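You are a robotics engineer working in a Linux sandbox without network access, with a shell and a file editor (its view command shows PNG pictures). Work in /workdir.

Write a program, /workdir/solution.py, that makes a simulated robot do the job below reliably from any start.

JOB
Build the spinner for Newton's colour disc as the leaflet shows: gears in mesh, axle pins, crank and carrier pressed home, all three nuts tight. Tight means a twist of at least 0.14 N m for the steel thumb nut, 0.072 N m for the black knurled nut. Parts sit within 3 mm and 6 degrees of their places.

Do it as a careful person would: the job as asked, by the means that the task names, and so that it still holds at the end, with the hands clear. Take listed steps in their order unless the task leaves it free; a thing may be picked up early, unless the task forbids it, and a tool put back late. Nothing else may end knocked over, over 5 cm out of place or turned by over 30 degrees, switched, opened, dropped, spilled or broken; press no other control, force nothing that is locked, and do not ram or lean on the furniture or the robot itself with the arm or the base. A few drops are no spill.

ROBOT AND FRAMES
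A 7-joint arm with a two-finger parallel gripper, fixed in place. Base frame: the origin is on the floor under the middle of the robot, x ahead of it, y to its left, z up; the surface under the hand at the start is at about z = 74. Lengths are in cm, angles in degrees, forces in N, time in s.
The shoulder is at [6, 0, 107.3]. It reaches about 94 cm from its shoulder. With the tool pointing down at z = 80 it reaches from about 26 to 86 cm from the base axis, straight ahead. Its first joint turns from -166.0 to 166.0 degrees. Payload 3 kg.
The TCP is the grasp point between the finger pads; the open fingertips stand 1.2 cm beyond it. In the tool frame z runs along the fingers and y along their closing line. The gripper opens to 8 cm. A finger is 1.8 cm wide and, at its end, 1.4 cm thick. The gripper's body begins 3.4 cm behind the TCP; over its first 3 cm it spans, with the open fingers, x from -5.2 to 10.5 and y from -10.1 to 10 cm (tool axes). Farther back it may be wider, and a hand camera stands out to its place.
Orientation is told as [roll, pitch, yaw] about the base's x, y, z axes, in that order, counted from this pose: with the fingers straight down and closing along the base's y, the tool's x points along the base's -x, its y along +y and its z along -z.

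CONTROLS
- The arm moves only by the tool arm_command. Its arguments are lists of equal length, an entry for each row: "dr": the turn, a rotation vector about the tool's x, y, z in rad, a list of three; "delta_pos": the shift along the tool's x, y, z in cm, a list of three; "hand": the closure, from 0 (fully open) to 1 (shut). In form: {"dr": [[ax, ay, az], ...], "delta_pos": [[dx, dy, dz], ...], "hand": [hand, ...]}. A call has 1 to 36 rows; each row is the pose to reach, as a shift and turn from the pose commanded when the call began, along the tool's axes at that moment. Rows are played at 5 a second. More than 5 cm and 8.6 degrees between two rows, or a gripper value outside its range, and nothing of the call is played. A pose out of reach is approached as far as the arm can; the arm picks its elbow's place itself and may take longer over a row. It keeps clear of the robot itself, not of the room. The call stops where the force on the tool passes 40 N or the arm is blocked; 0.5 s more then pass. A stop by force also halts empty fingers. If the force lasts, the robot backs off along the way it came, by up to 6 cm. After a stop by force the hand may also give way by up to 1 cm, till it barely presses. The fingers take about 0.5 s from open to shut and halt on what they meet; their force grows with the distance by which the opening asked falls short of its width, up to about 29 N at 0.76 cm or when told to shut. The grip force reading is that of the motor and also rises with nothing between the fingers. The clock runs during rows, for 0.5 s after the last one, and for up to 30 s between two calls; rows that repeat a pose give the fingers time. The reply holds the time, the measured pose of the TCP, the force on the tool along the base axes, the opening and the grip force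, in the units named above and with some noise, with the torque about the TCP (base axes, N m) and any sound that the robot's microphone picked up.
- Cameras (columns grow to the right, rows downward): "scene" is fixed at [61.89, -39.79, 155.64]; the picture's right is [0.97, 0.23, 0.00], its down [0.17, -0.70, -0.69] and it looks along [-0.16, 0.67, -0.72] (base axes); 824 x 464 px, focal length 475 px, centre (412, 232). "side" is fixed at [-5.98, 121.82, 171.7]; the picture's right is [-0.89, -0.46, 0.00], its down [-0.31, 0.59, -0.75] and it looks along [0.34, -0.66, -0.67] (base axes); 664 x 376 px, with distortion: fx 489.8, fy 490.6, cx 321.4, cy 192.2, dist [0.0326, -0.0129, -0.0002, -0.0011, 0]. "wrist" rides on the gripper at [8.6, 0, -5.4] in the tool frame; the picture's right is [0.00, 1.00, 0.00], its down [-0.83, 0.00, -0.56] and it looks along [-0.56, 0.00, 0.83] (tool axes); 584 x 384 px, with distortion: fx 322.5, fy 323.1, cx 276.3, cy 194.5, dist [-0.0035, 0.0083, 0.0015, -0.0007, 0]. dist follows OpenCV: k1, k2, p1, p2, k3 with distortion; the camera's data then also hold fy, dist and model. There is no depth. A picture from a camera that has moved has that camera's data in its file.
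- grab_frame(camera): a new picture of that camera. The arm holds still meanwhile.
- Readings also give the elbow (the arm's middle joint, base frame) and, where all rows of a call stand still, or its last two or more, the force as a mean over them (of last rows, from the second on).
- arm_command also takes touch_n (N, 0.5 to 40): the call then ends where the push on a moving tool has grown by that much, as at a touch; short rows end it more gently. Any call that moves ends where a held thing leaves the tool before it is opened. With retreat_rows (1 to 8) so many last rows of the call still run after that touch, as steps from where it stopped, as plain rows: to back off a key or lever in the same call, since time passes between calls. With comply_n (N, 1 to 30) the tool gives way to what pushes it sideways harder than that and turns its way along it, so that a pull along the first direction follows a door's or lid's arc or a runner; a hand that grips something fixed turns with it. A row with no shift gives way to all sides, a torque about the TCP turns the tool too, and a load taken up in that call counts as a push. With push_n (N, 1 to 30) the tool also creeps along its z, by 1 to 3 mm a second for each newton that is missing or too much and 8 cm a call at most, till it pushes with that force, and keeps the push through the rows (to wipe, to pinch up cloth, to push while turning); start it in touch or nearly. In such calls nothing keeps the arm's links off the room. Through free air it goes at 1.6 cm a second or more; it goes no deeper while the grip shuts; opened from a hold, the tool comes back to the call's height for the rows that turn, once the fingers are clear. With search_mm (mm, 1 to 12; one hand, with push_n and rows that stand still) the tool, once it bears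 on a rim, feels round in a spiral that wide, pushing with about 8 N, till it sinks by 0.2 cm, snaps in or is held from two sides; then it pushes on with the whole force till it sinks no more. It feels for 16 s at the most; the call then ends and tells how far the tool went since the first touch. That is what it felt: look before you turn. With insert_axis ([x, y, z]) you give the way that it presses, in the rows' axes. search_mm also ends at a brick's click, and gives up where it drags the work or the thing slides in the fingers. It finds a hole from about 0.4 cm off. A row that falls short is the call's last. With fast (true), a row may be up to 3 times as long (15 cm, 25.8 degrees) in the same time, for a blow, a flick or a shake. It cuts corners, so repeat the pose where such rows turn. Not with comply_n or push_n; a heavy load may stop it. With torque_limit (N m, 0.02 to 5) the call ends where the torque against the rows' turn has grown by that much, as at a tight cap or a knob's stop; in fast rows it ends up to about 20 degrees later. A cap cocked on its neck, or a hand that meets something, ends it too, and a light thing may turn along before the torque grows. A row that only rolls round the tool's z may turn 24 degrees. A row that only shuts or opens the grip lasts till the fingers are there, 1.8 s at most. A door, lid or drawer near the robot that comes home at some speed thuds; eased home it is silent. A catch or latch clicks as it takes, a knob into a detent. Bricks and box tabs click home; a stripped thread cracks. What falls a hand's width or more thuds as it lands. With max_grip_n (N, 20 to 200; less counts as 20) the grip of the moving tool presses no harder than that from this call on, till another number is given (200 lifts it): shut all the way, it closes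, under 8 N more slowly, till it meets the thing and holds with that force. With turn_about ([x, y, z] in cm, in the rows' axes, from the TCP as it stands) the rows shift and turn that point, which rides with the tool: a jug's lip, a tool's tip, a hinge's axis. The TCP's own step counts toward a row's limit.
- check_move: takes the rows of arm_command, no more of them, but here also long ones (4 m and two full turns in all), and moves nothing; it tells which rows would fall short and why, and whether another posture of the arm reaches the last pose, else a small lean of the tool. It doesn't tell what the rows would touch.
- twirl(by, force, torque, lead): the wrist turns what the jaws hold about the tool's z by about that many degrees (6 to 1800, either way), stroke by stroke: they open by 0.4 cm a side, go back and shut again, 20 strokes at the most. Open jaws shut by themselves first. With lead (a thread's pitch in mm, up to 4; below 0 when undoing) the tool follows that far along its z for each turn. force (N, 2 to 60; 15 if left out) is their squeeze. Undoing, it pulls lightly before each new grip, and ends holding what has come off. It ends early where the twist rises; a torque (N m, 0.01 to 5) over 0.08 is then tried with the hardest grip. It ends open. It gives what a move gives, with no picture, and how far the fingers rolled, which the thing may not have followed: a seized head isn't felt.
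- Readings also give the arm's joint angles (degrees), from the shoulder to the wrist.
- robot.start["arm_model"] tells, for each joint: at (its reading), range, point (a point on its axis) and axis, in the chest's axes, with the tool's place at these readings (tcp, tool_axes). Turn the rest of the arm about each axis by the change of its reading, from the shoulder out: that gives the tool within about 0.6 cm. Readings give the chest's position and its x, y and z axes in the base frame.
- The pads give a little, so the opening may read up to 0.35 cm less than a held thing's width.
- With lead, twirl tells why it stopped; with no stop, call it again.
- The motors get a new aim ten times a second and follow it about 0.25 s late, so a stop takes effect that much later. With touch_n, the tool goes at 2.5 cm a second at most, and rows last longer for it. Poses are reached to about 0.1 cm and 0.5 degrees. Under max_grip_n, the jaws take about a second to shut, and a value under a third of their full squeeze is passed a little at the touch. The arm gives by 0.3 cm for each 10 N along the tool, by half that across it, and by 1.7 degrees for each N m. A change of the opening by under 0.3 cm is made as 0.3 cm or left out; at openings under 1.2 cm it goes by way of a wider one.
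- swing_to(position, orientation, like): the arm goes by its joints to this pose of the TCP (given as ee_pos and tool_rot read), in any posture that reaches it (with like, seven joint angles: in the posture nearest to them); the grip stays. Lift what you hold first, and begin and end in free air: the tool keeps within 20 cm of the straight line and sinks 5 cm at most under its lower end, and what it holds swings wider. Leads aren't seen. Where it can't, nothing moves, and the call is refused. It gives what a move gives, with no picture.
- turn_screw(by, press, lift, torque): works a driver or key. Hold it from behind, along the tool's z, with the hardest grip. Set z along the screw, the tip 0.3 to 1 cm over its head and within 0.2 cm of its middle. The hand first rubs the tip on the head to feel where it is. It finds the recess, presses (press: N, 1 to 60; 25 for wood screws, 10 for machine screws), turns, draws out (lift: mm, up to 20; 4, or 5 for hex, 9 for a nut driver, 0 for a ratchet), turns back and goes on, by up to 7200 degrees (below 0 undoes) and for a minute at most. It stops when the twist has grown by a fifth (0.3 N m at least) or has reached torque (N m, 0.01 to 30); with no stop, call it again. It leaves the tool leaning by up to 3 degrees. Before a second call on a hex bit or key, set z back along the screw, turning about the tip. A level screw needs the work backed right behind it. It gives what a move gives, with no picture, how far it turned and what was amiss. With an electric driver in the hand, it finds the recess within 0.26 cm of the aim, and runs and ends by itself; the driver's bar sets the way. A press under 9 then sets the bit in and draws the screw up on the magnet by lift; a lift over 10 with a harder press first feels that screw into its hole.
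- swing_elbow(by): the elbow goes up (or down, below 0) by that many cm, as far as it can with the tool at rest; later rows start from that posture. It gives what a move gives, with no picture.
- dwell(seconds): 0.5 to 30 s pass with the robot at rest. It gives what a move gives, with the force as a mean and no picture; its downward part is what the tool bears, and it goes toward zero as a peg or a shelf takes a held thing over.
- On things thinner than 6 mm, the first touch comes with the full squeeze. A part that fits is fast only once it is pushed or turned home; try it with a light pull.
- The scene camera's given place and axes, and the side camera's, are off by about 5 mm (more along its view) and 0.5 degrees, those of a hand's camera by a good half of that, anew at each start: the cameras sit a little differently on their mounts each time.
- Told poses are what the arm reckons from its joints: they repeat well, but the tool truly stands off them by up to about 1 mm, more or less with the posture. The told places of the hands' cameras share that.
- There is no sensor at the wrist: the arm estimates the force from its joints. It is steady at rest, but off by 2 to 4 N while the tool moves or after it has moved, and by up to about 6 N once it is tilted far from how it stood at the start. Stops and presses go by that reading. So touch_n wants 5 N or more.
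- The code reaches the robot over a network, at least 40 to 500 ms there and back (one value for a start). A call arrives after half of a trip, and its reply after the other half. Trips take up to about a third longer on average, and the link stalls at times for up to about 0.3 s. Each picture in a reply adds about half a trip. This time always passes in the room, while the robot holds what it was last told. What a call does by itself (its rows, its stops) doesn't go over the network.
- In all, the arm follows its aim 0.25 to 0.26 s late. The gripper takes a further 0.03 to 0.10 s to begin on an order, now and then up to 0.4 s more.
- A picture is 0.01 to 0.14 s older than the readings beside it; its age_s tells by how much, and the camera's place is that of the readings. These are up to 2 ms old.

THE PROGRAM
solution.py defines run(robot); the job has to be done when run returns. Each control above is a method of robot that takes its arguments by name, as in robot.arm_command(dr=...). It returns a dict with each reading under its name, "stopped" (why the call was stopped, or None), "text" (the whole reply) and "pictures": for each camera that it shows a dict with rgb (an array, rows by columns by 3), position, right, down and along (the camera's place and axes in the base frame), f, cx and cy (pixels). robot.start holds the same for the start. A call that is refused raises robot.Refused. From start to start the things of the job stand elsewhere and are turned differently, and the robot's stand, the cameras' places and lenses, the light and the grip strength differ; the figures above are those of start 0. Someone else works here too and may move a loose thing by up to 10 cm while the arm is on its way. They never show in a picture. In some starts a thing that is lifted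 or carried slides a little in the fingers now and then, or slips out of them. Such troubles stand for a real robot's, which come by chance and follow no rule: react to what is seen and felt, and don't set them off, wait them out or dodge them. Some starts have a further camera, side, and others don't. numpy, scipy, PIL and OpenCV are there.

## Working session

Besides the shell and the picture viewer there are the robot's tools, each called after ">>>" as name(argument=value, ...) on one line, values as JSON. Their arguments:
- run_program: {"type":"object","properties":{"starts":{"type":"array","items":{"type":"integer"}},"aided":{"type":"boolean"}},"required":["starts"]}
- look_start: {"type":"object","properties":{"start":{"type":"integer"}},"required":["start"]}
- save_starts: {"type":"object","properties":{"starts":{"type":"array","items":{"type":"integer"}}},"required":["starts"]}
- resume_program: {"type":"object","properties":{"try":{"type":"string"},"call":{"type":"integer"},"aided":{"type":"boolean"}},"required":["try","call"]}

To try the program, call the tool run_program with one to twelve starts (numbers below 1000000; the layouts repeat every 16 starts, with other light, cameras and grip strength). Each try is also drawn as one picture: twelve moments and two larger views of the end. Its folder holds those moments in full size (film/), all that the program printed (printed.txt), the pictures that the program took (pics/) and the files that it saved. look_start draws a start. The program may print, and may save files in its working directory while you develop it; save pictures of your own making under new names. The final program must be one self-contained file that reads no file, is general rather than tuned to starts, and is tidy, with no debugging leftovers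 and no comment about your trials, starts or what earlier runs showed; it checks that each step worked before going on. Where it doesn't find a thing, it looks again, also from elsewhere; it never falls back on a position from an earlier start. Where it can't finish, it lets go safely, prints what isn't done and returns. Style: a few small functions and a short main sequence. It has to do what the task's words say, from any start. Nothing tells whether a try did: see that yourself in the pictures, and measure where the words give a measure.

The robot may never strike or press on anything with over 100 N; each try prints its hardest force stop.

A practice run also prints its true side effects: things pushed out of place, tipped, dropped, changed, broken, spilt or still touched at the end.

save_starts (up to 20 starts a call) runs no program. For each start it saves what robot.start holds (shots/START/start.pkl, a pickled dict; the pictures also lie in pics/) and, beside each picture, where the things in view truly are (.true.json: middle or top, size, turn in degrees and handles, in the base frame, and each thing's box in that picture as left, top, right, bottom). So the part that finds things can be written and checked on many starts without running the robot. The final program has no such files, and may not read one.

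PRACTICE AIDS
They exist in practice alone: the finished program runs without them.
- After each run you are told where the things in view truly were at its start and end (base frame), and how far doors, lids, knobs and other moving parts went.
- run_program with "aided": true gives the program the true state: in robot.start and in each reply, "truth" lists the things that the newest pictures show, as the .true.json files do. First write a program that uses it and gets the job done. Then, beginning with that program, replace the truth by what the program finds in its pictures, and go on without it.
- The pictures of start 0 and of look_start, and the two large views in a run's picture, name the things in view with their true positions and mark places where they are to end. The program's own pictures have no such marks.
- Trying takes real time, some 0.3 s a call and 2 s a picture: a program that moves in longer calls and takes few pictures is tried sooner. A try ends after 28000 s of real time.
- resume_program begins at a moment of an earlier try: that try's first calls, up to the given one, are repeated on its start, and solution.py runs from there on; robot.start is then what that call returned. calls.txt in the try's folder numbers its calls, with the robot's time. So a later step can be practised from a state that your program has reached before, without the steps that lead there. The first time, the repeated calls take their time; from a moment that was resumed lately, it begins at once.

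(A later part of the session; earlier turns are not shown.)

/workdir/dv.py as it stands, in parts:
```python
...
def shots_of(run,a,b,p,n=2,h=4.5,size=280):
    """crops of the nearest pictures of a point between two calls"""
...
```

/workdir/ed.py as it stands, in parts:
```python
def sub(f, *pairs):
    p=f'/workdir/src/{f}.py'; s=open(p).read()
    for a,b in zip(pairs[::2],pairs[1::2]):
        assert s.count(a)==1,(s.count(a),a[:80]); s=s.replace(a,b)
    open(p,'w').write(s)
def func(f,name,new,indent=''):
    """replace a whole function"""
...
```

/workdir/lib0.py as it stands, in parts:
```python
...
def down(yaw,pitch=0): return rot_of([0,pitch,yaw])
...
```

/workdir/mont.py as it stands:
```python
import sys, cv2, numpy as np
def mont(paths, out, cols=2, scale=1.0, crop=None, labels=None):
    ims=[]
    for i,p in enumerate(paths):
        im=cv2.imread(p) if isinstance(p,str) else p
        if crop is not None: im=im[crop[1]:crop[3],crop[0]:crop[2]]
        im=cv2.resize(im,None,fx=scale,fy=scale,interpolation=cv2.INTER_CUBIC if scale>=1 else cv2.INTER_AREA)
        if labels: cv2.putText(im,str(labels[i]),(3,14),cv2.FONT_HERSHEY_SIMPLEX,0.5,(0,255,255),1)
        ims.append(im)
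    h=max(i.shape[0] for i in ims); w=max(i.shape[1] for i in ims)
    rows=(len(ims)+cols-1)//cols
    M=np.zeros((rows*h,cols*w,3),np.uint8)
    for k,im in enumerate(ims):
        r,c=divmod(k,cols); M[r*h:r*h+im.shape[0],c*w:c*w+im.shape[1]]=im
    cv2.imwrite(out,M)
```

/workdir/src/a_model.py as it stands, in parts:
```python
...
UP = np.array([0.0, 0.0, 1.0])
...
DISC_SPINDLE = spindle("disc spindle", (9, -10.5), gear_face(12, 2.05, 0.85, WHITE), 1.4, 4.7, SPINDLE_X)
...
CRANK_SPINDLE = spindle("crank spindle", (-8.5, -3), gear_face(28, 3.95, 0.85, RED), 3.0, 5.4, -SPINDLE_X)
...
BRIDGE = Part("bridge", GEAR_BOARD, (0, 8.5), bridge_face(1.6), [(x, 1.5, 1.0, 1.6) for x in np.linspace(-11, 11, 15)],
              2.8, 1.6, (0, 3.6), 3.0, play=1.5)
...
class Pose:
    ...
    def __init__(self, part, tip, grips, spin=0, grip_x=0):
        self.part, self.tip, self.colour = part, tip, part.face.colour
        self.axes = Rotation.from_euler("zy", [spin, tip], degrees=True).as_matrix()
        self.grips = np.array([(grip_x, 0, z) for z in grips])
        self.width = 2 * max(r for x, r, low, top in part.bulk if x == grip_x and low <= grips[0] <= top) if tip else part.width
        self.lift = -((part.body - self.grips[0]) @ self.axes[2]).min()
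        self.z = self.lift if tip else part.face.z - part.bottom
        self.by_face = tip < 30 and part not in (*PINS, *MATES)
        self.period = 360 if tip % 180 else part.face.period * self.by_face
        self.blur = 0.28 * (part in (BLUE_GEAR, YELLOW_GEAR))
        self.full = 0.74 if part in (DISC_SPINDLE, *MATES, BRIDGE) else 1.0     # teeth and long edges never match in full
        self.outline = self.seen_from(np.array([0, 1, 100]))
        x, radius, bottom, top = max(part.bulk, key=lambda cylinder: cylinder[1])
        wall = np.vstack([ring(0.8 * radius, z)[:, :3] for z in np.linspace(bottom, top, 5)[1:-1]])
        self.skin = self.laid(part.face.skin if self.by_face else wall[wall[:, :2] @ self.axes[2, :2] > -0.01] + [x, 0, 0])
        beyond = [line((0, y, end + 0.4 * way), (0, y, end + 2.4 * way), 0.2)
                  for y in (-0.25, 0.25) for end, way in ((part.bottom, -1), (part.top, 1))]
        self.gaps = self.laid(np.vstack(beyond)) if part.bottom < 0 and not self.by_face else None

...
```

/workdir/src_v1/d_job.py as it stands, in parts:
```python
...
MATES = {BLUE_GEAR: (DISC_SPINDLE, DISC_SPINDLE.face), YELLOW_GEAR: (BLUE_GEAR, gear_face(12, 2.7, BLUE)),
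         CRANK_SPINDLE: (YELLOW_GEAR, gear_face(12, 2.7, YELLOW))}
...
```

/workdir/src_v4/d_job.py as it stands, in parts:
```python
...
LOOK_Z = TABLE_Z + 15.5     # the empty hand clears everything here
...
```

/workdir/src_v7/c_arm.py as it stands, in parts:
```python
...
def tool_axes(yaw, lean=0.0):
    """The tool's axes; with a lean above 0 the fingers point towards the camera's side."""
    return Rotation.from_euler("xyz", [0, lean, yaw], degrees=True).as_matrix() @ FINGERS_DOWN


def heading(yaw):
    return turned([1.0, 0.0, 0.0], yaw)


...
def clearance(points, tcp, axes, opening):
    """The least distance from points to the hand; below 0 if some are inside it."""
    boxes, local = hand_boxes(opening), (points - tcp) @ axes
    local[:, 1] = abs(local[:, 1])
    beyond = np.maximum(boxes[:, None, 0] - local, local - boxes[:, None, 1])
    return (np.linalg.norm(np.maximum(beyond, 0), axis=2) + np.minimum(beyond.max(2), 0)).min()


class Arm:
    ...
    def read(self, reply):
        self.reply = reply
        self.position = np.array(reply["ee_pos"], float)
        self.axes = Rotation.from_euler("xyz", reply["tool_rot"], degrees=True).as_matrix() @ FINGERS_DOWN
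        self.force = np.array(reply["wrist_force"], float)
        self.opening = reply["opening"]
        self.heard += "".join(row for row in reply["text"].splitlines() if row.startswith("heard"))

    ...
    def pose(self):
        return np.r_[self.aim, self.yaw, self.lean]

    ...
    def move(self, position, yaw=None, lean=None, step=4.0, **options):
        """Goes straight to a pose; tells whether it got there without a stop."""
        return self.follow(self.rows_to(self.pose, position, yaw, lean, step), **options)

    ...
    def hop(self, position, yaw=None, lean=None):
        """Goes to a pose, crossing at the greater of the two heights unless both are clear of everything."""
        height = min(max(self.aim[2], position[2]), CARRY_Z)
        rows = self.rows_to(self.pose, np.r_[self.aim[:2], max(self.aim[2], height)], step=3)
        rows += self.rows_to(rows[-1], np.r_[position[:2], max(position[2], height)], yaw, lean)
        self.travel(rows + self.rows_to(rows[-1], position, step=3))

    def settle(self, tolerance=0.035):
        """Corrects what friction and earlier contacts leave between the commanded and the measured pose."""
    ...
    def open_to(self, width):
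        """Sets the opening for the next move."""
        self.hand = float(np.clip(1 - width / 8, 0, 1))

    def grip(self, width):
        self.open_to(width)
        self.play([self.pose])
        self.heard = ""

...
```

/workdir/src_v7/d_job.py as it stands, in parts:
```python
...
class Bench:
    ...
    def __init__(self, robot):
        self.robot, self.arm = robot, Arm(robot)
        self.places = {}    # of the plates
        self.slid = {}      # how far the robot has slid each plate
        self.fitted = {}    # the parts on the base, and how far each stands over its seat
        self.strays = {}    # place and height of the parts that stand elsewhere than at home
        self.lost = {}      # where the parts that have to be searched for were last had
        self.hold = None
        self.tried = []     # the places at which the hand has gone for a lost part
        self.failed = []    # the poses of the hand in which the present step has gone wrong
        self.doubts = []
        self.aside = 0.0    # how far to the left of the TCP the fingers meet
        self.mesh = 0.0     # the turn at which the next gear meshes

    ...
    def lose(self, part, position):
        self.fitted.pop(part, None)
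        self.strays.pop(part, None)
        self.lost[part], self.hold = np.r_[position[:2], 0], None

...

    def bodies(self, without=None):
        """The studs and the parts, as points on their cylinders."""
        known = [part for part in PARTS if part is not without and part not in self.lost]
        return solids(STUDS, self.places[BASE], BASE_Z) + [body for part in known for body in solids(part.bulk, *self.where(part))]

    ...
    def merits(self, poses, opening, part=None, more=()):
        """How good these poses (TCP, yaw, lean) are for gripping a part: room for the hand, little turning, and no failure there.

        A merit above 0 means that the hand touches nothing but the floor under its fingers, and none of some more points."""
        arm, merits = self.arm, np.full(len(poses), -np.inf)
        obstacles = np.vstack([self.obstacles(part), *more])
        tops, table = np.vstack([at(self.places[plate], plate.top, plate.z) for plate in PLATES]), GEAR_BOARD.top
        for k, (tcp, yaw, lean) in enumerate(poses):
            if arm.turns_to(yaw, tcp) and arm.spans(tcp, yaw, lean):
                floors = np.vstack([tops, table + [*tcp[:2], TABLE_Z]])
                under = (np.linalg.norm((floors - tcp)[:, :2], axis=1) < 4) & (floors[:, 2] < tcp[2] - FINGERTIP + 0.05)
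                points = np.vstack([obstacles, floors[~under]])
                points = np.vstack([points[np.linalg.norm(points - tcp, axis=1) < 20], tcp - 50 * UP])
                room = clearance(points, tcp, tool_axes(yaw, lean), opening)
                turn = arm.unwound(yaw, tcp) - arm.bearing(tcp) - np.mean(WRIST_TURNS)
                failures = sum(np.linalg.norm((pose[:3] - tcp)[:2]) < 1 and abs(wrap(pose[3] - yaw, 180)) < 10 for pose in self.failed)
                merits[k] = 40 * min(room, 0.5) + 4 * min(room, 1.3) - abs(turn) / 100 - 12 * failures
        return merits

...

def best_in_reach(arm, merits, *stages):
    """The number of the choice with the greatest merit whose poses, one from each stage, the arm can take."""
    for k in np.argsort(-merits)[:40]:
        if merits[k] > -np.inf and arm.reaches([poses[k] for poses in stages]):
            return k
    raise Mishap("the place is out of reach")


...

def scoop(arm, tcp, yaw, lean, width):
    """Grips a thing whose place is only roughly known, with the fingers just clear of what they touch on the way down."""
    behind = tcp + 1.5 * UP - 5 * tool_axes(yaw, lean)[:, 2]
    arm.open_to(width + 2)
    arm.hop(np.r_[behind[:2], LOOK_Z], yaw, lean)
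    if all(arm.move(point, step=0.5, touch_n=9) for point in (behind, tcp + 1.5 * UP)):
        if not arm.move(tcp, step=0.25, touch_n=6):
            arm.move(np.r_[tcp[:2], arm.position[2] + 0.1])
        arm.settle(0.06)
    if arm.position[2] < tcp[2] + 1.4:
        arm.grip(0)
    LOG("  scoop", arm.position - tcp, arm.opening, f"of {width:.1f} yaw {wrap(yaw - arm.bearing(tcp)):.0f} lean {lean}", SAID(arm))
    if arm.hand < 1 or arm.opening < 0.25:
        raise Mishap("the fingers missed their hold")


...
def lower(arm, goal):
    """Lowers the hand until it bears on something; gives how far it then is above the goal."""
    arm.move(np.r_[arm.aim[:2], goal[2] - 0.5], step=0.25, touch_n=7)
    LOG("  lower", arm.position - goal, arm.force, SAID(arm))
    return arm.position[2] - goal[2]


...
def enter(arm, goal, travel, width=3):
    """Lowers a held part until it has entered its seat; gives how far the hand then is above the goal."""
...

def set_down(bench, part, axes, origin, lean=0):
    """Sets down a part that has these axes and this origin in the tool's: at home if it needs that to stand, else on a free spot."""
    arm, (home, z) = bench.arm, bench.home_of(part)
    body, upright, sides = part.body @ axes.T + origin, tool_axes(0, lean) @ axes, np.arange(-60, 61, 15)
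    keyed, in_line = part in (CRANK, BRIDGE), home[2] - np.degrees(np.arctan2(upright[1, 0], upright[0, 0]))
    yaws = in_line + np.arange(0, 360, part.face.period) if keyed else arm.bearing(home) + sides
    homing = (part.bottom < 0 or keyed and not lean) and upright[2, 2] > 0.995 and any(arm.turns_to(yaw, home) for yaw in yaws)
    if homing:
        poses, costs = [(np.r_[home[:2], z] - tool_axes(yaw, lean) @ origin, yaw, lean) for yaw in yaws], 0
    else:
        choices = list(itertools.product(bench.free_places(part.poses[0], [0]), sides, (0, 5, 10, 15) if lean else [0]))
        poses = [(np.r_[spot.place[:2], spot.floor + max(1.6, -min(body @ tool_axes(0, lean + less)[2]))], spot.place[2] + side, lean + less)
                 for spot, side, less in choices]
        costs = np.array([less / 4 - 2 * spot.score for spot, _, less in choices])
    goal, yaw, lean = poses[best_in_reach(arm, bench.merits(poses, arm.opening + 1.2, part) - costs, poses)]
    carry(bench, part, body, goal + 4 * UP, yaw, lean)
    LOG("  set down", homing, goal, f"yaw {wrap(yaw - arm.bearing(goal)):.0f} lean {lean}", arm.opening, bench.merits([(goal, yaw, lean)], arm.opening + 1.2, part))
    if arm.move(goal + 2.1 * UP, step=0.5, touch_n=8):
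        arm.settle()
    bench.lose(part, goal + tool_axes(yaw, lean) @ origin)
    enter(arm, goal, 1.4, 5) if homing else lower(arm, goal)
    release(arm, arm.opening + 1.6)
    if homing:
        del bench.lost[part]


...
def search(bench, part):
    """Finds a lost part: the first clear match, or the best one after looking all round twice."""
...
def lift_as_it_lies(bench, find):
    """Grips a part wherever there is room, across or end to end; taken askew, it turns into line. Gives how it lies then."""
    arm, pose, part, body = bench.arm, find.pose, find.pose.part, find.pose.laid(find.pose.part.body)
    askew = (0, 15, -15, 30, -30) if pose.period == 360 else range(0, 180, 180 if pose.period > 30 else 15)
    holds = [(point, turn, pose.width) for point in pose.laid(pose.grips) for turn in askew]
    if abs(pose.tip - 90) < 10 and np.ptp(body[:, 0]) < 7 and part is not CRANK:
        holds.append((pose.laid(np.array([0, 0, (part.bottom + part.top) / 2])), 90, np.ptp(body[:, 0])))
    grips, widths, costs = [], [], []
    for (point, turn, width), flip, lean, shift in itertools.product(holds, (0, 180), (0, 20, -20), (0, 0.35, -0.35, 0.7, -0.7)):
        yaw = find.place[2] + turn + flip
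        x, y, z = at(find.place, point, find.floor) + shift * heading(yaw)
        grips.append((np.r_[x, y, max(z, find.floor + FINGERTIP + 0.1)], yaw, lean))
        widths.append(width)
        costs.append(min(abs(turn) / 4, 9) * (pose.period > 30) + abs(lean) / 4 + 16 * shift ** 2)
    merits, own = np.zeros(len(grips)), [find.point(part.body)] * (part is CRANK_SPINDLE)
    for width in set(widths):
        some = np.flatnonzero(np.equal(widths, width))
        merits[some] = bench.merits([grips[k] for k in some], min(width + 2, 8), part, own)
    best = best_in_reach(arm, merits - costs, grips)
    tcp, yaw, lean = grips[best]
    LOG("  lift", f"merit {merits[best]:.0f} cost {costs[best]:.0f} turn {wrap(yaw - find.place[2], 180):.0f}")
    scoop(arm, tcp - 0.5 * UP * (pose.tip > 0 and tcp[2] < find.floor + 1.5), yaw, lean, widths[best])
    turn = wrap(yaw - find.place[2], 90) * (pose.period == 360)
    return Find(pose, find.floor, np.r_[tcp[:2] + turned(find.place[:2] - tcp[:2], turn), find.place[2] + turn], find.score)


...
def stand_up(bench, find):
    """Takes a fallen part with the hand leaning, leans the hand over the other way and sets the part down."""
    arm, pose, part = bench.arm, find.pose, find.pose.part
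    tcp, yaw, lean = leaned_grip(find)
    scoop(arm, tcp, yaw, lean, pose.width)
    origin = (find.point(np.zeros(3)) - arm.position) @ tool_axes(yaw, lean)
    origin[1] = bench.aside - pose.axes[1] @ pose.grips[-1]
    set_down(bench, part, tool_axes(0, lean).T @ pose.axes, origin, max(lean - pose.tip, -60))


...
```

```bash
cd /workdir && awk '/^== crank #/{f=1} f{print NR": "$0}' runs/025_start80/log.txt | grep -v "base \[\|board \[" | sed 's/  */ /g' | cut -c1-200 | head -75
```

```text
281: == crank #528 t=1477.2
283: crank seen [0.05 0.11 0.25] 0.86 yaw 107
284: grip 1.72 [-1.5 0.9 -0.3] hold([-0.02 -0.04],1.99,-180.0)
285: carry 14 [82 82 82 82 81 81 81 81 82 85 87 88 91 94]
286: DROPPED at [51.69 29.88 91. ] 12 of 15 #536 t=1496.2 
287: MISHAP the arm was stopped on its way: dropped on purpose [49.76 30.74 93.95] 0.0 #537 t=1497.8 
288: == crank #540 t=1502.3
289: SEARCH crank [49.76 30.74] 21 74.0 [ 57.56 24.74 210. ] 0.6
293: examine [ 57.9 24.84 226.5 ] | 0: +0.00 0.42 | 21: +0.00 0.46 | 90: +0.00 0.23 | 90: +0.00 0.45 | 146: +0.00 0.17 TRUE 
294: way up -inf -159.07 True
295: lift merit 21 cost 20 turn 30
296: scoop [ 0.03 -0.02 0.05] 1.95 of 1.8 yaw 51 lean -20 #555 t=1582.1 
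297: carry 22 [81 84 87 89 89 89 89 86 83 81 81 81 81 82 82 82 82 82 82 82 81 81]
298: lay [22.56 61.48 78.38] -179.66 1.95 merit 67 margin 4.9
299: lower [0.11 0.18 1.51] [0.2 0.8 0.3] #558 t=1593.7 stop 15: touch
303: examine [ 19.84 59.16 168. ] | 0: +2.20 0.40 | 21: +1.80 0.46 | 90: +2.20 0.16 | 90: +2.20 0.46 | 146: +2.20 0.14 TRUE 
304: way up 23.24 91.17 True
305: scoop [0.02 0.03 0.83] 1.21 of 1.6 yaw 91 lean 45 #578 t=1662.4 
306: carry 21 [81 82 82 82 82 82 84 84 84 84 84 84 84 84 84 84 84 84 84 84 84]
307: set down False [22.45 62.29 79.78] yaw -30 lean -40 1.21 [24.21]
308: lower [-0.03 0.01 -0.13] [0.5 1.2 0.9] #586 t=1680.0 stop 11: touch
312: examine [ 25.51 60.85 132. ] | 0: +2.20 0.52 | 21: +2.20 0.79 | 90: +2.20 0.17 | 90: +2.20 0.18 | 146: +1.35 0.28 TRUE 
313: way up 23.96 59.79 True
314: lift merit 24 cost 0 turn 0
315: scoop [-0.08 -0.02 -0.03] 1.76 of 1.8 yaw 60 lean 0 #600 t=1742.3 
316: carry 18 [82 82 82 82 82 82 82 82 81 81 81 81 81 81 81 81 81 81]
317: lay [22.39 62.13 78.3 ] -179.94 1.76 merit 66 margin 4.9
318: lower [-0.03 -0. 1.51] [-1.1 -0.1 1. ] #603 t=1752.6 stop 14: touch
322: examine [ 22.28 61.96 255. ] | 0: +2.20 0.40 | 21: +2.20 0.63 | 90: +2.20 0.15 | 90: +2.20 0.20 | 146: +2.20 0.21 TRUE 
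323: way up 23.31 179.73 True
324: scoop [-0.01 -0.04 0.06] 1.72 of 1.8 yaw 180 lean 21 #622 t=1822.6 
325: carry 28 [81 81 82 82 82 82 82 82 82 81 81 81 81 83 83 86 86 87 87 86 86 83 81 81 82 82 82 82]
326: set down True [73.61 18.3 78.17] yaw 107 lean 0 1.72 [22.05]
327: lower [ 0.07 -0.01 0.88] [-0.4 0.9 0.4] #629 t=1838.7 stop 8: touch
329: crank seen [-0.01 -0.05 -1.79] 0.65 yaw 107
330: grip 1.76 [-1.4 0.6 -1.8] hold([-0.04 -0.04],2.05,-180.0)
331: carry 15 [82 82 82 82 81 81 81 81 81 83 86 89 89 91 94]
332: in hand [-0. 0.03] rise 0.06 turn -0.66 score 0.31 open 1.76
334: lower [-0.02 0.08 0.58] [1.1 0.2 0. ] #648 t=1871.5 stop 8: touch
335: press 15 [0.11 0.12 0.61] [-3.1 -0.4 15.5] #649 t=1873.8 
336: press 25 [0.02 0.06 0.24] [-7.2 -3.7 25. ] #650 t=1876.1 
337: press 30 [0.01 0.05 0.23] [-4.7 -1.4 29.9] #651 t=1878.4 
338: press 30 [ 0.02 0.1 -0.09] [-3. 0.2 25.8] #652 t=1880.7 
339: press 30 [-0.02 0.11 -0.14] [-2.2 0.4 29.4] #653 t=1883.0 
340: press 30 [-0.03 0.08 -0.16] [-2.1 0. 29.7] #654 t=1885.2 
342: seated [ 0. -0.02] rise -0.53 score 0.53
343: MISHAP the crank is not home [49.42 30.71 93.4 ] 7.96 #659 t=1891.8 
344: == crank #662 t=1897.5
346: crank [ 0.11 -0.21 32. ] 0.22
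347: grip 1.72 [-2. -0.5 -0.4] hold([ 0.04 -0.02],1.98,0.0)
348: lower [-0.02 -0.03 -0.53] [-2.1 -0.4 -0.4] #669 t=1915.0 
349: press 15 [ 0.12 0.08 -0.57] [-2.5 -2.7 16.1] #670 t=1917.3 
350: press 25 [ 0.18 0.04 -0.7 ] [-4.8 -1.7 23.6] #671 t=1919.6 
351: press 30 [ 0.15 0.06 -0.95] [-4.9 -2.5 29. ] #672 t=1922.0 
352: press 30 [ 0.13 0.05 -0.96] [-3. -1.8 30.4] #673 t=1924.2 
353: press 30 [ 0.13 0.04 -0.96] [-3. -1.9 30.3] #674 t=1926.6 
354: press 30 [ 0.12 0.04 -0.96] [-3.2 -1.8 30.3] #675 t=1928.9 
356: seated [-0. -0.08] rise -1.07 score 0.33
357: == carrier #680 t=1935.0
359: carrier seen [0.04 0.09 0.01] 0.86 yaw 45
360: grip 0.55 [-0.9 0.6 0.6] hold([ 0.05 -0.02],3.52,-120.0)
361: carry 11 [84 84 84 82 82 82 84 87 90 91 94]
362: in hand [-0. 0.04] rise -0.29 turn 0.00 score 0.34 open 0.55
364: lower [ 0.08 0.07 -0.16] [0.1 1. 3.4] #697 t=1966.7 stop 10: touch
365: press 15 [ 0.14 0.08 -0.22] [-1.6 0.3 15.6] #698 t=1969.0 
366: press 25 [ 0.16 0.14 -0.29] [-3.7 -1. 24.2] #699 t=1971.3 heard: snap
368: seated [ 0. -0.07] rise 0.04 score 0.87
369: == colour disc #704 t=1977.5
371: colour disc seen [ 0.1 0.04 -0. ] 0.85 yaw 40
372: grip 2.22 [ 1.1 -0.5 0. ] hold([-0.01 0. ],2.64,-105.0)
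373: carry 16 [82 82 82 82 82 82 82 82 82 82 85 88 91 91 91 94]
374: in hand [-0. 0.02] rise 0.00 turn 0.00 score 0.84 open 2.22
376: lower [0.02 0.03 0.04] [-0.3 0.1 0.2] #723 t=2012.9 stop 14: touch
378: seated [0. 0.01] rise 0.00 score 0.80
379: == black nut #727 t=2017.2
```

```bash
cd /workdir && sh lg2.sh 025_start92 | tail -30 | cut -c1-170; echo; sh lg2.sh 025_start86 | tail -22 | cut -c1-170; grep -n -A3 "DROPPED" runs/025_start86/log.txt | tail -5 | cut -c1-150
```

```text
250 way up -67.21 23.31 True
251 lift merit -60 cost 0 turn 0
252 scoop [0.11 -0.16 2.97] 4.8 of 2.8 yaw 23 lean 0 #486 t=976.6 touch
253 MISHAP the fingers missed their hold [50.62 50.48 78.32] 4.8 #486 t=976.6 touch
254 == bridge #489 t=979.9
  (1 leads; last 0 74.0 [50.4 50.73 75.] 0.63)
259 examine [50.54 50.62 72.] | 0: +0.00 1.20 TRUE [50.5, 50.7, 74.3] tilt 0
260 way up -79.21 23.34 True
261 lift merit -72 cost 0 turn 0
262 scoop [0.15 -0.09 2.93] 4.8 of 2.8 yaw 23 lean 0 #500 t=1026.7 touch
263 MISHAP the fingers missed their hold [50.69 50.53 78.28] 4.8 #500 t=1026.7 touch
264 == bridge #503 t=1029.8
  (1 leads; last 0 74.0 [50.4 50.73 75.] 0.64)
269 examine [50.51 50.64 72.] | 0: +0.00 1.21 TRUE [50.5, 50.7, 74.3] tilt 0
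270 way up -91.21 23.31 True
271 lift merit -84 cost 0 turn 0
272 scoop [0.12 -0.12 2.97] 4.8 of 2.8 yaw 23 lean 0 #514 t=1076.0 touch
273 MISHAP the fingers missed their hold [50.63 50.52 78.32] 4.8 #514 t=1076.0 touch
274 == bridge #517 t=1079.3
  (1 leads; last 0 74.0 [50.4 50.73 75.] 0.65)
279 examine [50.51 50.64 72.] | 0: +0.00 1.21 TRUE [50.5, 50.7, 74.3] tilt 0
280 way up -103.21 23.31 True
281 lift merit -96 cost 0 turn 0
282 scoop [0.19 -0.18 2.95] 4.8 of 2.8 yaw 23 lean 0 #528 t=1125.9 touch
283 MISHAP the fingers missed their hold [50.7 50.46 78.3] 4.8 #528 t=1125.9 touch
284 == bridge #532 t=1130.0
285 NOT DONE dev limit
287 slid gear board [2. 4.46] [1.95 4.42 -0.01] [-3.2 -1.7 -0.8] 2.33 #538 t=1141.1
288 SEEK gear board [35.19 69.09 302.14] [-0.04 -0.01 -1.25] [1.0, 1.0]
289 END [] #545 t=1151.9

  (1 leads; last 0 76.45 [49.77 49.65 307.5] 0.39)
530 examine [49.84 50.04 309.] | 0: +0.90 0.34 | 21: +0.90 0.29 TRUE
  (7 leads; last 0 76.45 [47.1 53.98 307.5] 0.41)
560 examine [44.65 56.56 129.] | 0: +0.90 0.34 | 21: +0.90 0.33 TRUE
  (5 leads; last 21 74.0 [60.27 72.16 105.] 0.41)
579 lift merit -55 cost 4 turn 15
580 scoop [-0.05 -0.01 6.18] 3.83 of 1.8 yaw 88 lean 0 #925 t=4563.2 touch
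581 MISHAP the fingers missed their hold [44.6 56.55 83.08] 3.83 #925 t=4563.2 touch
582 == crank #928 t=4566.6
  (10 leads; last 21 74.0 [64.47 66.16 330.] 0.52)
614 seated [0. 0.02] rise -0.15 score 0.08
  (1 leads; last 0 76.45 [49.77 49.65 307.5] 0.39)
619 examine [49.84 50.11 309.] | 0: +0.90 0.34 | 21: +0.90 0.29 TRUE
  (7 leads; last 0 76.45 [47.1 53.98 307.5] 0.41)
645 examine [44.65 56.49 130.5] | 0: +0.90 0.34 | 21: +0.90 0.33 TRUE
  (5 leads; last 21 74.0 [60.27 72.16 105.] 0.42)
664 lift merit -55 cost 8 turn -30
665 scoop [-0.06 -0.03 6.2] 3.84 of 1.8 yaw 50 lean 0 #1054 t=5435.4 touch
666 MISHAP the fingers missed their hold [49.78 50.08 83.1] 3.84 #1054 t=5435.4 touch
667 == crank #1057 t=5438.6
668 NOT DONE dev limit
669 END [] #1059 t=5441.9
--
214:  DROPPED at [47.9  45.19 91.  ] 1 of 4 #394 t=972.3 
215-  MISHAP the arm was stopped on its way: dropped on purpose [47.37 45.75 94.01] 0.0 #395 t=973.7 
216-== crank #398 t=977.3
217-  SEARCH crank [47.37 45.75] 21 74.0 [ 56.97  35.85 225.  ] 0.38
```

```bash
cd /workdir && cat > t25.py <<'E'
from dv import *
ims=shots_of('025_start92',461,480,np.array([50.5,50.7,74.5]),3,17,420)
ims+=shots_of('025_start86',398,500,np.array([48.5,44.,84.]),3,7,420)
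cv2.imwrite('v/m.png',np.vstack([np.hstack(ims[:3]),np.hstack(ims[3:])]))
E
python3 t25.py
```

```text
(no output)
```

View /workdir/v/m.png

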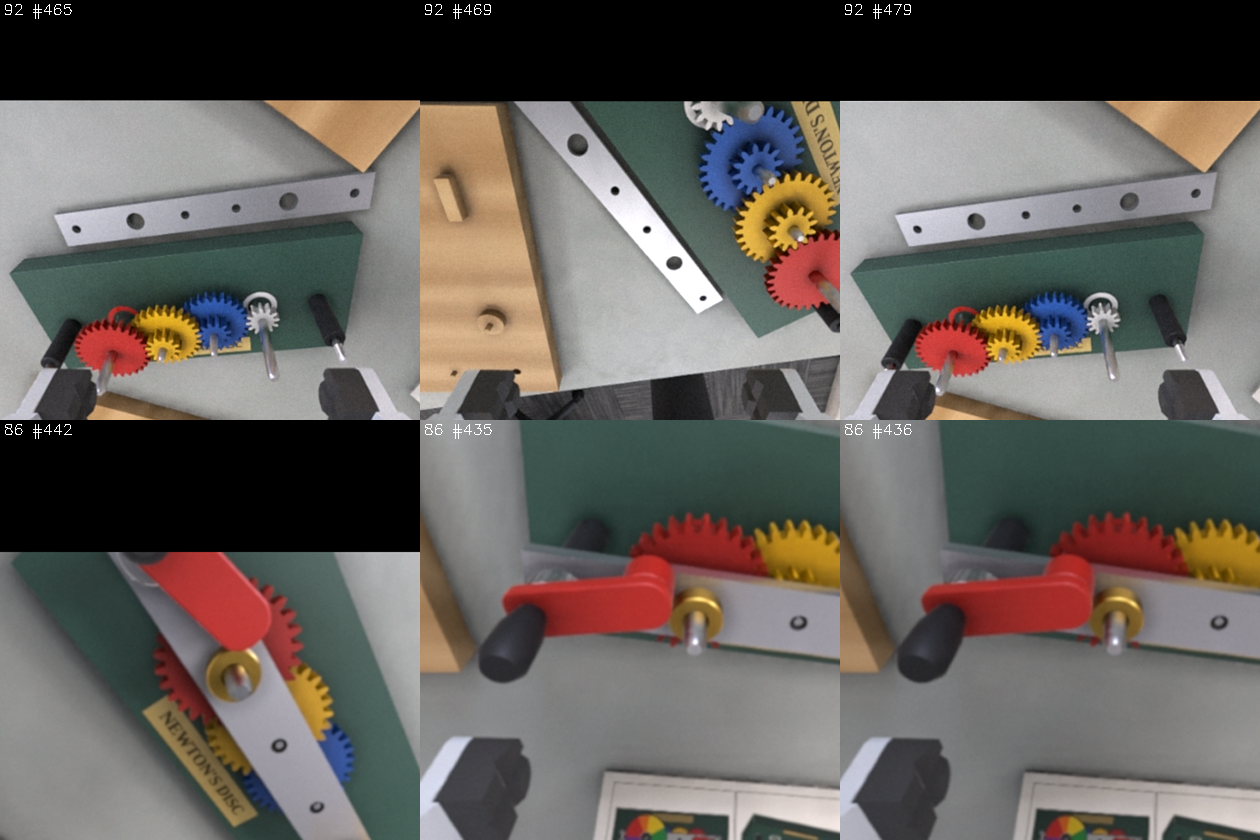

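```bash
cd /workdir && grep -h -A3 "set down True" runs/02[015]_*/log.txt | grep -v "^--" | grep "set down\|lower\|search" | cut -c1-75 | sed 's/  */ /g' | awk '/set down/{printf "\n%s", $NF" "$(NF-1)} !/set down/{printf " | %s", $0}' | cut -c1-150 | tail -45; echo; python3 - <<'E'
import glob,re,collections
R=collections.defaultdict(list)
for f in glob.glob('/workdir/runs/02[015]_*/log.txt'):
    for l in open(f):
        if l.startswith('== '): p=l[3:].split(' #')[0]
        m=re.search(r'seated .*rise (\S+) score (\S+)',l)
        if m: R[p].append((float(m[1]),float(m[2])))
for p,v in R.items(): print(p,len(v),'rise',sorted(r for r,s in v)[:3],sorted(r for r,s in v)[-3:],'score',sorted(s for r,s in v)[:4])
E
```

```text
1.72 0 |  lower [0.05 0.1 0.17] [-0.7 1.1 0.6] #894 t=3956.0 stop 11: touch
0.79 -17 |  lower [-0.04 0.01 1.69] [ 2.1 0.2 -0.1] #448 t=967.7 stop 5: touch |  search [ 1.6 -1.6 0.3] #449 t=972.8 went: [0.19, -0.07, -1.69] | sto
0.79 0 |  lower [-0. -0.02 0.06] [1.2 0.7 0.9] #469 t=1008.2 stop 11: touch
0.7 -55 |  lower [0.03 0.05 0.05] [ 0.8 -0.2 2.5] #120 t=288.5 stop 11: touch
1.76 0 |  lower [0.06 0.11 0.44] [ 0.6 -0.6 1.5] #608 t=1715.6 stops so far: 3, th
0.67 -55 |  lower [-0. 0.03 0.07] [-1.5 3.2 -0.5] #94 t=395.6 stop 11: touch
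0.66 -55 |  lower [-0.02 0.03 1.79] [1.7 1.7 2. ] #83 t=326.4 stop 4: touch |  search [1.6 1.2 2.7] #84 t=344.1 went: [0.15, -0.48, -1.82] | stop 4: i
0.62 -55 |  lower [-0.04 0.02 -0.06] [0.2 2.3 2.2] #68 t=229.1 stop 11: touch
0.47 -51 |  lower [ 0. -0.01 -0.02] [-1.3 -0.6 0.4] #85 t=227.2 stop 11: touch
0.48 -51 |  lower [ 0.01 -0.01 -0.03] [-0.2 -0.2 1.5] #131 t=437.5 stop 11: touch
0.79 -17 |  lower [0.01 0.02 0.12] [ 0.8 -1.1 1.2] #324 t=917.2 stop 11: touch
0.49 -51 |  lower [-0.05 0.05 0.08] [-0.2 0.4 1.1] #74 t=224.6 stop 11: touch
0.64 -55 |  lower [-0.03 0.02 1.71] [ 1.2 -1.7 -2.8] #95 t=365.4 stop 4: touch |  search [ 2. -1.2 1.5] #96 t=382.2 went: [0.28, 0.49, -1.76] | stop 4
1.71 0 |  lower [ 0.04 -0.05 0.84] [ 1.8 -0.2 0.1] #535 t=1512.4 stops so far: 1,
0.49 -51 |  lower [-0.02 -0. 0.09] [ 0.3 -1.2 0.3] #203 t=686.0 stops so far: 1 |
0.67 -55 |  lower [-0.11 0. 1.66] [ 0.5 -1. 0.9] #69 t=218.8 stop 4: touch |  search [ 3.1 -0.9 8.8] #70 t=236.1 went: [0.14, -0.52, -0.05] |  lower [
0.48 -51 |  lower [0.05 0.02 1.98] [ 0.6 -1.1 -1.1] #146 t=456.5 stop 3: touch |  search [-1.5 0.5 1. ] #147 t=461.8 went: [-0.01, -0.1, -1.66] | stop
0.45 -51 |  lower [0.05 0.01 0.1 ] [ 1. -1. -1.2] #233 t=683.6 stop 11: touch
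0.67 -55 |  lower [-0.07 -0.02 -0.05] [-0.4 -1.9 1.2] #296 t=873.9 stop 11: touch
[22.05] 1.72 |  lower [ 0.07 -0.01 0.88] [-0.4 0.9 0.4] #629 t=1838.7 stop 8: touch
[25.19] 0.81 |  lower [0.01 0.04 1.72] [-1.7 1.9 0.6] #370 t=899.1 stops so far: 1, the |  search [3.3 5.9 7.8] #371 t=917.8 went: [0.18, -0.56, -0.09
[21.04] 0.49 |  lower [ 0.01 0.03 -0.09] [0.5 1.3 1.3] #218 t=690.0 hardest press of bas
[25.18] 0.67 |  lower [-0.05 -0. 1.51] [2.1 0.8 1.5] #306 t=906.4 hardest press of bas |  search [2.2 1.5 0.4] #307 t=912.2 went: [-0.07, -0.19, -1.73
[25.19] 0.79 |  lower [-0.01 0.01 1.61] [0.9 0.8 2.2] #445 t=1172.8 hardest press of ba |  search [0.7 0.9 0.4] #446 t=1185.3 went: [-0.41, -0.32, -1.
[25.18] 0.66 |  lower [ 0.03 -0. 1.58] [0.1 1.2 3.7] #60 t=176.8 stop 5: touch |  search [ 5.9 -0.3 9.8] #61 t=195.0 went: [-0.34, -0.4, -0.21] |  low
[25.18] 0.65 |  lower [-0.02 0.02 1.69] [ 0.4 -0.7 2.1] #52 t=128.2 stop 4: touch |  search [ 0.2 -1.9 8.4] #53 t=145.4 went: [-0.56, 0.1, -0.23] |  l
[25.06] 0.65 |  lower [0.02 0.06 1.53] [ 0.5 -0.4 1.4] #112 t=333.1 stop 5: touch |  search [5.2 1.4 8.5] #113 t=351.5 went: [0.42, -0.44, -0.14] |  l
[15.66] 0.44 |  lower [-0. 0.03 1.61] [-0.8 -0.1 1.4] #187 t=538.0 stop 5: touch |  search [-0.5 -1. 3.5] #188 t=543.9 went: [-0.07, 0.2, -1.65] | sto
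[19.55] 0.47 |  lower [ 0.02 -0.01 0.02] [ 1. -1.9 3.7] #275 t=754.4 stops so far: 1 |
[25.18] 0.7 |  lower [-0.06 0. -0.04] [ 0.8 -0.6 3. ] #474 t=1617.4 stops so far: 1 
[21.61] 1.74 |  lower [-0.01 0.02 0.01] [-0.3 0.2 2.7] #1142 t=3326.2 stops so far: 1

axle pin 62 rise [-0.09, -0.09, -0.05] [0.08, 0.08, 0.12] score [0.56, 0.59, 0.6, 0.61]
disc spindle 31 rise [-0.12, -0.1, -0.09] [0.03, 0.08, 1.06] score [0.12, 0.56, 0.57, 0.57]
spacer 29 rise [-0.1, -0.1, -0.09] [0.12, 0.12, 0.13] score [0.55, 0.56, 0.56, 0.56]
blue gear 28 rise [-0.09, -0.06, -0.05] [0.1, 0.11, 0.11] score [0.38, 0.39, 0.4, 0.4]
yellow gear 28 rise [-0.1, -0.1, -0.1] [0.19, 0.19, 0.22] score [0.55, 0.58, 0.59, 0.59]
crank spindle 27 rise [-0.1, -0.06, -0.04] [0.25, 0.25, 0.3] score [0.45, 0.47, 0.47, 0.47]
pillar 51 rise [-0.29, -0.27, -0.24] [0.11, 0.12, 0.26] score [0.21, 0.24, 0.26, 0.28]
bridge 24 rise [-0.14, -0.11, -0.1] [0.08, 0.1, 0.34] score [0.29, 0.63, 0.64, 0.67]
bush 44 rise [-0.27, -0.24, -0.22] [0.28, 0.3, 0.42] score [0.52, 0.52, 0.52, 0.53]
thumb nut 40 rise [-0.26, -0.24, -0.23] [-0.02, 0.01, 0.02] score [0.48, 0.5, 0.5, 0.5]
crank 24 rise [-1.07, -0.53, -0.17] [0.02, 0.05, 0.06] score [0.08, 0.08, 0.08, 0.08]
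carrier 17 rise [-0.25, -0.09, -0.08] [0.06, 0.07, 0.09] score [0.74, 0.76, 0.76, 0.77]
colour disc 16 rise [-0.22, -0.16, -0.13] [0.13, 0.13, 0.17] score [0.76, 0.77, 0.77, 0.78]
black nut 16 rise [-0.2, -0.18, -0.12] [0.16, 0.19, 0.94] score [0.04, 0.64, 0.65, 0.66]
only drop blue gear 1 rise [-0.21] [-0.21] score [0.04]
```

```bash
cd /workdir && python3 - <<'E'
import glob,re,numpy as np
for f in sorted(glob.glob('runs/02[015]_*/log.txt')):
    L=open(f).read().split('\n'); name=''
    for i,l in enumerate(L):
        m=re.search(r'SEARCH (.*?) \[',l)
        if m: name=m[1]
        m=re.search(r'set down True \[(.*?)\] yaw (\S+) lean (\S+)',l)
        if m and name!='crank':
            g=np.array(m[1].split(),float); yaw=np.radians(float(m[2]))+np.arctan2(g[1],g[0]-6)
            R=np.array([[np.cos(yaw),np.sin(yaw)],[-np.sin(yaw),np.cos(yaw)]]); s=''
            for k in L[i+1:i+8]:
                if k.startswith('  lower'):
                    d=np.array(re.search(r'\[(.*?)\]',k)[1].split(),float); s+=f' L{np.round(R@d[:2],2)} {d[2]:.2f}'
                elif k.startswith('  search'):
                    w=re.search(r'went: \[(.*?)\]',k); d=np.array(w[1].split(','),float); s+=f' S{np.round(R@d[:2],2)} {d[2]:.2f}'
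                else:
                    if 'MISHAP' in k: s+=' MISHAP'
                    break
            sc=[k for k in L[max(0,i-4):i] if 'scoop' in k][-1:]
            print(f[5:16],name,m[2],m[3],s,'|',sc and sc[0][8:30])
E
```

```text
020_start51 crank spindle 45 -17  L[0.03 0.03] 1.69 S[-0.17 -0.11] -1.69 L[-0.13 -0.03] 0.01 | [-0.04 -0.02 -0.06] 0.
020_start51 crank spindle 45 0  L[-0.02  0.01] 0.06 | []
020_start52 disc spindle 46 -55  L[ 0.03 -0.05] 0.05 | [-0.01  0.04 -0.01] 0.
020_start59 disc spindle 46 -55  L[ 0.03 -0.01] 0.07 | [ 0.03  0.02 -0.03] 0.
020_start60 disc spindle 46 -55  L[0.04 0.01] 1.79 S[-0.5   0.03] -1.82 L[-0.45 -0.08] -0.03 | [-0.  0. -0.] 0.66 of 
020_start63 disc spindle 46 -55  L[0.03 0.03] -0.06 | [ 0.   -0.01  0.01] 0.
021_start67 axle pin -61 -51  L[-0.   -0.01] -0.02 | [-0.01  0.01 -0.  ] 0.
021_start68 axle pin 0 -51  L[-0.01 -0.01] -0.03 | [-0.02  0.01  0.06] 0.
021_start68 crank spindle 45 -17  L[ 0.01 -0.02] 0.12 | [ 0.04  0.04 -0.01] 0.
021_start70 axle pin -15 -51  L[0.04 0.06] 0.08 | [ 0.01  0.01 -0.  ] 0.
021_start75 disc spindle 46 -55  L[0.03 0.02] 1.71 S[ 0.34 -0.45] -1.76 L[ 0.31 -0.43] -0.03 | [-0.01 -0.   -0.03] 0.
021_start77 axle pin 15 -51  L[-0.    0.02] 0.09 | [ 0.03 -0.03 -0.02] 0.
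021_start79 disc spindle 46 -55  L[0.04 0.1 ] 1.66 S[-0.53  0.08] -0.05 L[0.01 0.04] 1.60 S[-0.14  0.59] -0.04 MISHAP | [-0.03 -0.04 -0.  ] 0.
021_start79 axle pin 15 -51  L[ 0.02 -0.05] 1.98 S[-0.1   0.01] -1.66 L[-0.04 -0.07] 0.13 | [ 0.01  0.02 -0.  ] 0.
021_start79 axle pin 15 -51  L[ 0.01 -0.05] 0.10 | [-0.01  0.03 -0.04] 0.
021_start79 disc spindle 46 -55  L[0.01 0.07] -0.05 | [ 0.04  0.03 -0.01] 0.
025_start82 crank spindle 45 -17  L[ 0.02 -0.03] 1.72 S[-0.55  0.22] -0.09 L[-0.    0.03] 1.67 S[0.08 0.5 ] -1.70 L[0.07 0.49] -0.01 | [ 0.01  0.04 -0.03] 0.
025_start88 axle pin 15 -51  L[ 0.03 -0.01] -0.09 | [0.01 0.04 0.03] 0.49 
025_start88 disc spindle 46 -55  L[0.02 0.05] 1.51 S[-0.16  0.13] -1.73 L[-0.17  0.12] -0.22 | [ 0.02  0.06 -0.04] 0.
025_start88 crank spindle 45 -17  L[0.01 0.  ] 1.61 S[-0.07  0.52] -1.73 L[-0.07  0.47] -0.13 | [0.01 0.04 0.  ] 0.79 
025_start92 disc spindle 46 -55  L[-0.01 -0.03] 1.58 S[-0.25  0.46] -0.21 L[0.05 0.05] 1.38 S[-0.02  0.47] -1.79 L[-0.03  0.46] -0.41 | [ 0.01 -0.03 -0.04] 0.
025_start95 disc spindle 46 -55  L[0.03 0.01] 1.69 S[0.31 0.48] -0.23 L[ 0.09 -0.03] 1.48 S[-0.07 -0.61] -1.32 MISHAP | [ 0.03 -0.05  0.02] 0.
025_start95 disc spindle 30 -55  L[ 0.06 -0.03] 1.53 S[-0.49 -0.36] -0.14 L[-0.01  0.03] 1.42 S[-0.34 -0.08] -1.72 L[-0.34 -0.04] -0.29 | [ 0.02 -0.02 -0.  ] 0.
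025_start95 axle pin -46 -51  L[0.02 0.03] 1.61 S[0.04 0.21] -1.65 L[0.05 0.23] -0.08 | [ 0.03 -0.01 -0.04] 0.
025_start95 axle pin 15 -51  L[-0.01 -0.02] 0.02 | [ 0.03  0.04 -0.05] 0.
025_start95 disc spindle 46 -55  L[0.02 0.06] -0.04 | [0.05 0.02 0.03] 0.7 o
```

```bash
cd /workdir && grep -h "^  search" runs/02[015]_*/log.txt | sed 's/.*went: \[[^]]*\]//' | sed 's/stops so far[^|]*|//; s/stop [0-9]*: //; s/hardest press[^|]*//' | cut -c1-170 | sort | uniq -c | sort -rn | head -12; grep -n -B1 -A4 "\-1.32" runs/025_start95/log.txt | cut -c1-260 | head -12
```

```text
    122  | it sank and bears again, or is held from two sides [meas]
     32  |  it sank and bears again, or is held from two sides [meas]
     15 
     11  | |  it sank and bears again, or is held from two sides [meas]
      4  | | stops so far: 3, the hardest at 44 N
      2  | stops so far: 1, the hardest at 57 N
      1  | the held thing left the tool [meas]
      1  | stops so far: 1, the hardest at 49 N
30-  lower [-0.01  0.09  1.48] [ 0.6 -1.   1.1] #56 t=149.1 stop 5: touch
31:  search [ 0.8 -0.6  0.7] #57 t=167.2 went: [0.59, 0.17, -1.32] | stop 4: the held thing left the tool [meas]
32-  MISHAP the part does not enter [29.59 54.91 83.94] 0.0 #62 t=172.1 
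33-    nut board [ 0.    0.05 -0.14] 0.83 of 0.80
34-  stock pillar 0.88
35-  stock pillar 0.86
```

```bash
cd /workdir && cat ed.py && python3 - <<'E'
from ed import *
sub('a_model','''        self.full = 0.74 if part in (DISC_SPINDLE, *MATES, BRIDGE) else 1.0     # teeth and long edges never match in full
''','''        faint = part in (DISC_SPINDLE, *MATES, BRIDGE) or tip == 90 and part.top < 1.5
        self.full = 0.74 if faint else 1.0      # teeth, long edges and short walls never match in full
''')
f='d_job'
sub(f,'''        self.tried = []     # the places at which the hand has gone for a lost part
        self.failed = []    # the poses of the hand in which the present step has gone wrong
''','''        self.failed = []    # the poses of the hand in which the present step has gone wrong
        self.tried = []     # and the finds that it has gone for in vain
''',
'''                room = clearance(points, tcp, tool_axes(yaw, lean), opening)
''','''                room = min(clearance(points, spot, tool_axes(yaw, lean), opening) for spot in (tcp, way_in(part, tcp, yaw, lean)))
''',
'''(pose[:3] - tcp)[:2]) < 1 and''','''(pose[:3] - tcp)[:2]) < 3 and''',
'''    def bodies(self, without=None):''','''    def doubt(self, find):
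        """How often the hand has gone in vain for a part at this place; in this very pose it counts twice."""
        return sum(1 + (old.pose is find.pose) for old in self.tried if np.linalg.norm((old.place - find.place)[:2]) < 2)

    def bodies(self, without=None):''',
'''def best_in_reach(arm, merits, *stages):''','''def way_in(part, tcp, yaw, lean):
    """From where the hand goes for a part: from above, or from behind if a big gear overhangs the grip."""
    return tcp + 1.5 * UP - 4 * tool_axes(yaw, lean)[:, 2] * (part is CRANK_SPINDLE)


def best_in_reach(arm, merits, *stages):''',
'''def scoop(arm, tcp, yaw, lean, width):
    """Grips a thing whose place is only roughly known, with the fingers just clear of what they touch on the way down."""
    behind = tcp + 1.5 * UP - 5 * tool_axes(yaw, lean)[:, 2]
    arm.open_to(width + 2)
    arm.hop(np.r_[behind[:2], LOOK_Z], yaw, lean)
    if all(arm.move(point, step=0.5, touch_n=9) for point in (behind, tcp + 1.5 * UP)):
''','''def scoop(arm, part, tcp, yaw, lean, width):
    """Grips a part whose place is only roughly known, with the fingers just clear of what they touch on the way down."""
    start = way_in(part, tcp, yaw, lean)
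    arm.open_to(width + 2)
    arm.hop(np.r_[start[:2], max(start[2] + 2, LOOK_Z)], yaw, lean)
    if all(arm.move(point, step=0.5, touch_n=9) for point in (start, tcp + 1.5 * UP)):
''',
'''scoop(arm, tcp - 0.5 * UP''','''scoop(arm, part, tcp - 0.5 * UP''',
'''    scoop(arm, tcp, yaw, lean, pose.width)''','''    scoop(arm, part, tcp, yaw, lean, pose.width)''',
'''def set_down(bench, part, axes, origin, lean=0):''','''def peck(arm, goal, travel):
    """Lowers a part that would twist in the fingers if it were dragged, on one spot after another until it enters its seat."""
    for turn in [None, *range(0, 360, 60), *range(360, 720, 30)]:
        pass


def set_down(bench, part, axes, origin, lean=0):''')
func(f,'peck','''def peck(arm, goal, travel):
    """Lowers a loosely held part on one spot after another round its seat, until it enters."""
    for radius, step in ((0, 360), (0.19, 60), (0.37, 30)):
        for angle in range(0, 360, step):
            arm.move(np.r_[arm.aim[:2], goal[2] + travel + 0.4], step=0.5)
            arm.move(np.r_[(goal + radius * heading(angle))[:2], arm.aim[2]])
            arm.settle(0.05)
            if lower(arm, goal) < travel - 0.4:
                return
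    arm.move(goal + (travel + 0.4) * UP, step=0.5)
    enter(arm, goal, travel, 6)
''')
sub(f,'''    if arm.move(goal + 2.1 * UP, step=0.5, touch_n=8):
        arm.settle()
    bench.lose(part, goal + tool_axes(yaw, lean) @ origin)
    enter(arm, goal, 1.4, 5) if homing else lower(arm, goal)
''','''    arm.move(goal + 2.1 * UP, step=0.5, touch_n=8)
    bench.lose(part, goal + tool_axes(yaw, lean) @ origin)
    peck(arm, goal, -part.bottom or 0.9) if homing else lower(arm, goal)
''')
E
grep -n "def peck" -A14 src/d_job.py
```

```text
def sub(f, *pairs):
    p=f'/workdir/src/{f}.py'; s=open(p).read()
    for a,b in zip(pairs[::2],pairs[1::2]):
        assert s.count(a)==1,(s.count(a),a[:80]); s=s.replace(a,b)
    open(p,'w').write(s)
def func(f,name,new,indent=''):
    """replace a whole function"""
    import re
    p=f'/workdir/src/{f}.py'; s=open(p).read()
    a=s.index(f'\n{indent}def {name}(')+1
    m=re.compile(r'\n\n+(?=%s[^ \n])'%indent if not indent else r'\n\n+(?= {0,4}[^ \n])').search(s,a)
    b=m.start() if m else len(s)-1
    open(p,'w').write(s[:a]+new.strip('\n')+s[b:])
346:def peck(arm, goal, travel):
347-    """Lowers a loosely held part on one spot after another round its seat, until it enters."""
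348-    for radius, step in ((0, 360), (0.19, 60), (0.37, 30)):
349-        for angle in range(0, 360, step):
350-            arm.move(np.r_[arm.aim[:2], goal[2] + travel + 0.4], step=0.5)
351-            arm.move(np.r_[(goal + radius * heading(angle))[:2], arm.aim[2]])
352-            arm.settle(0.05)
353-            if lower(arm, goal) < travel - 0.4:
354-                return
355-    arm.move(goal + (travel + 0.4) * UP, step=0.5)
356-    enter(arm, goal, travel, 6)
357-
358-
359-def set_down(bench, part, axes, origin, lean=0):
360-    """Sets down a part that has these axes and this origin in the tool's: at home if it needs that to stand, else on a free spot."""
```

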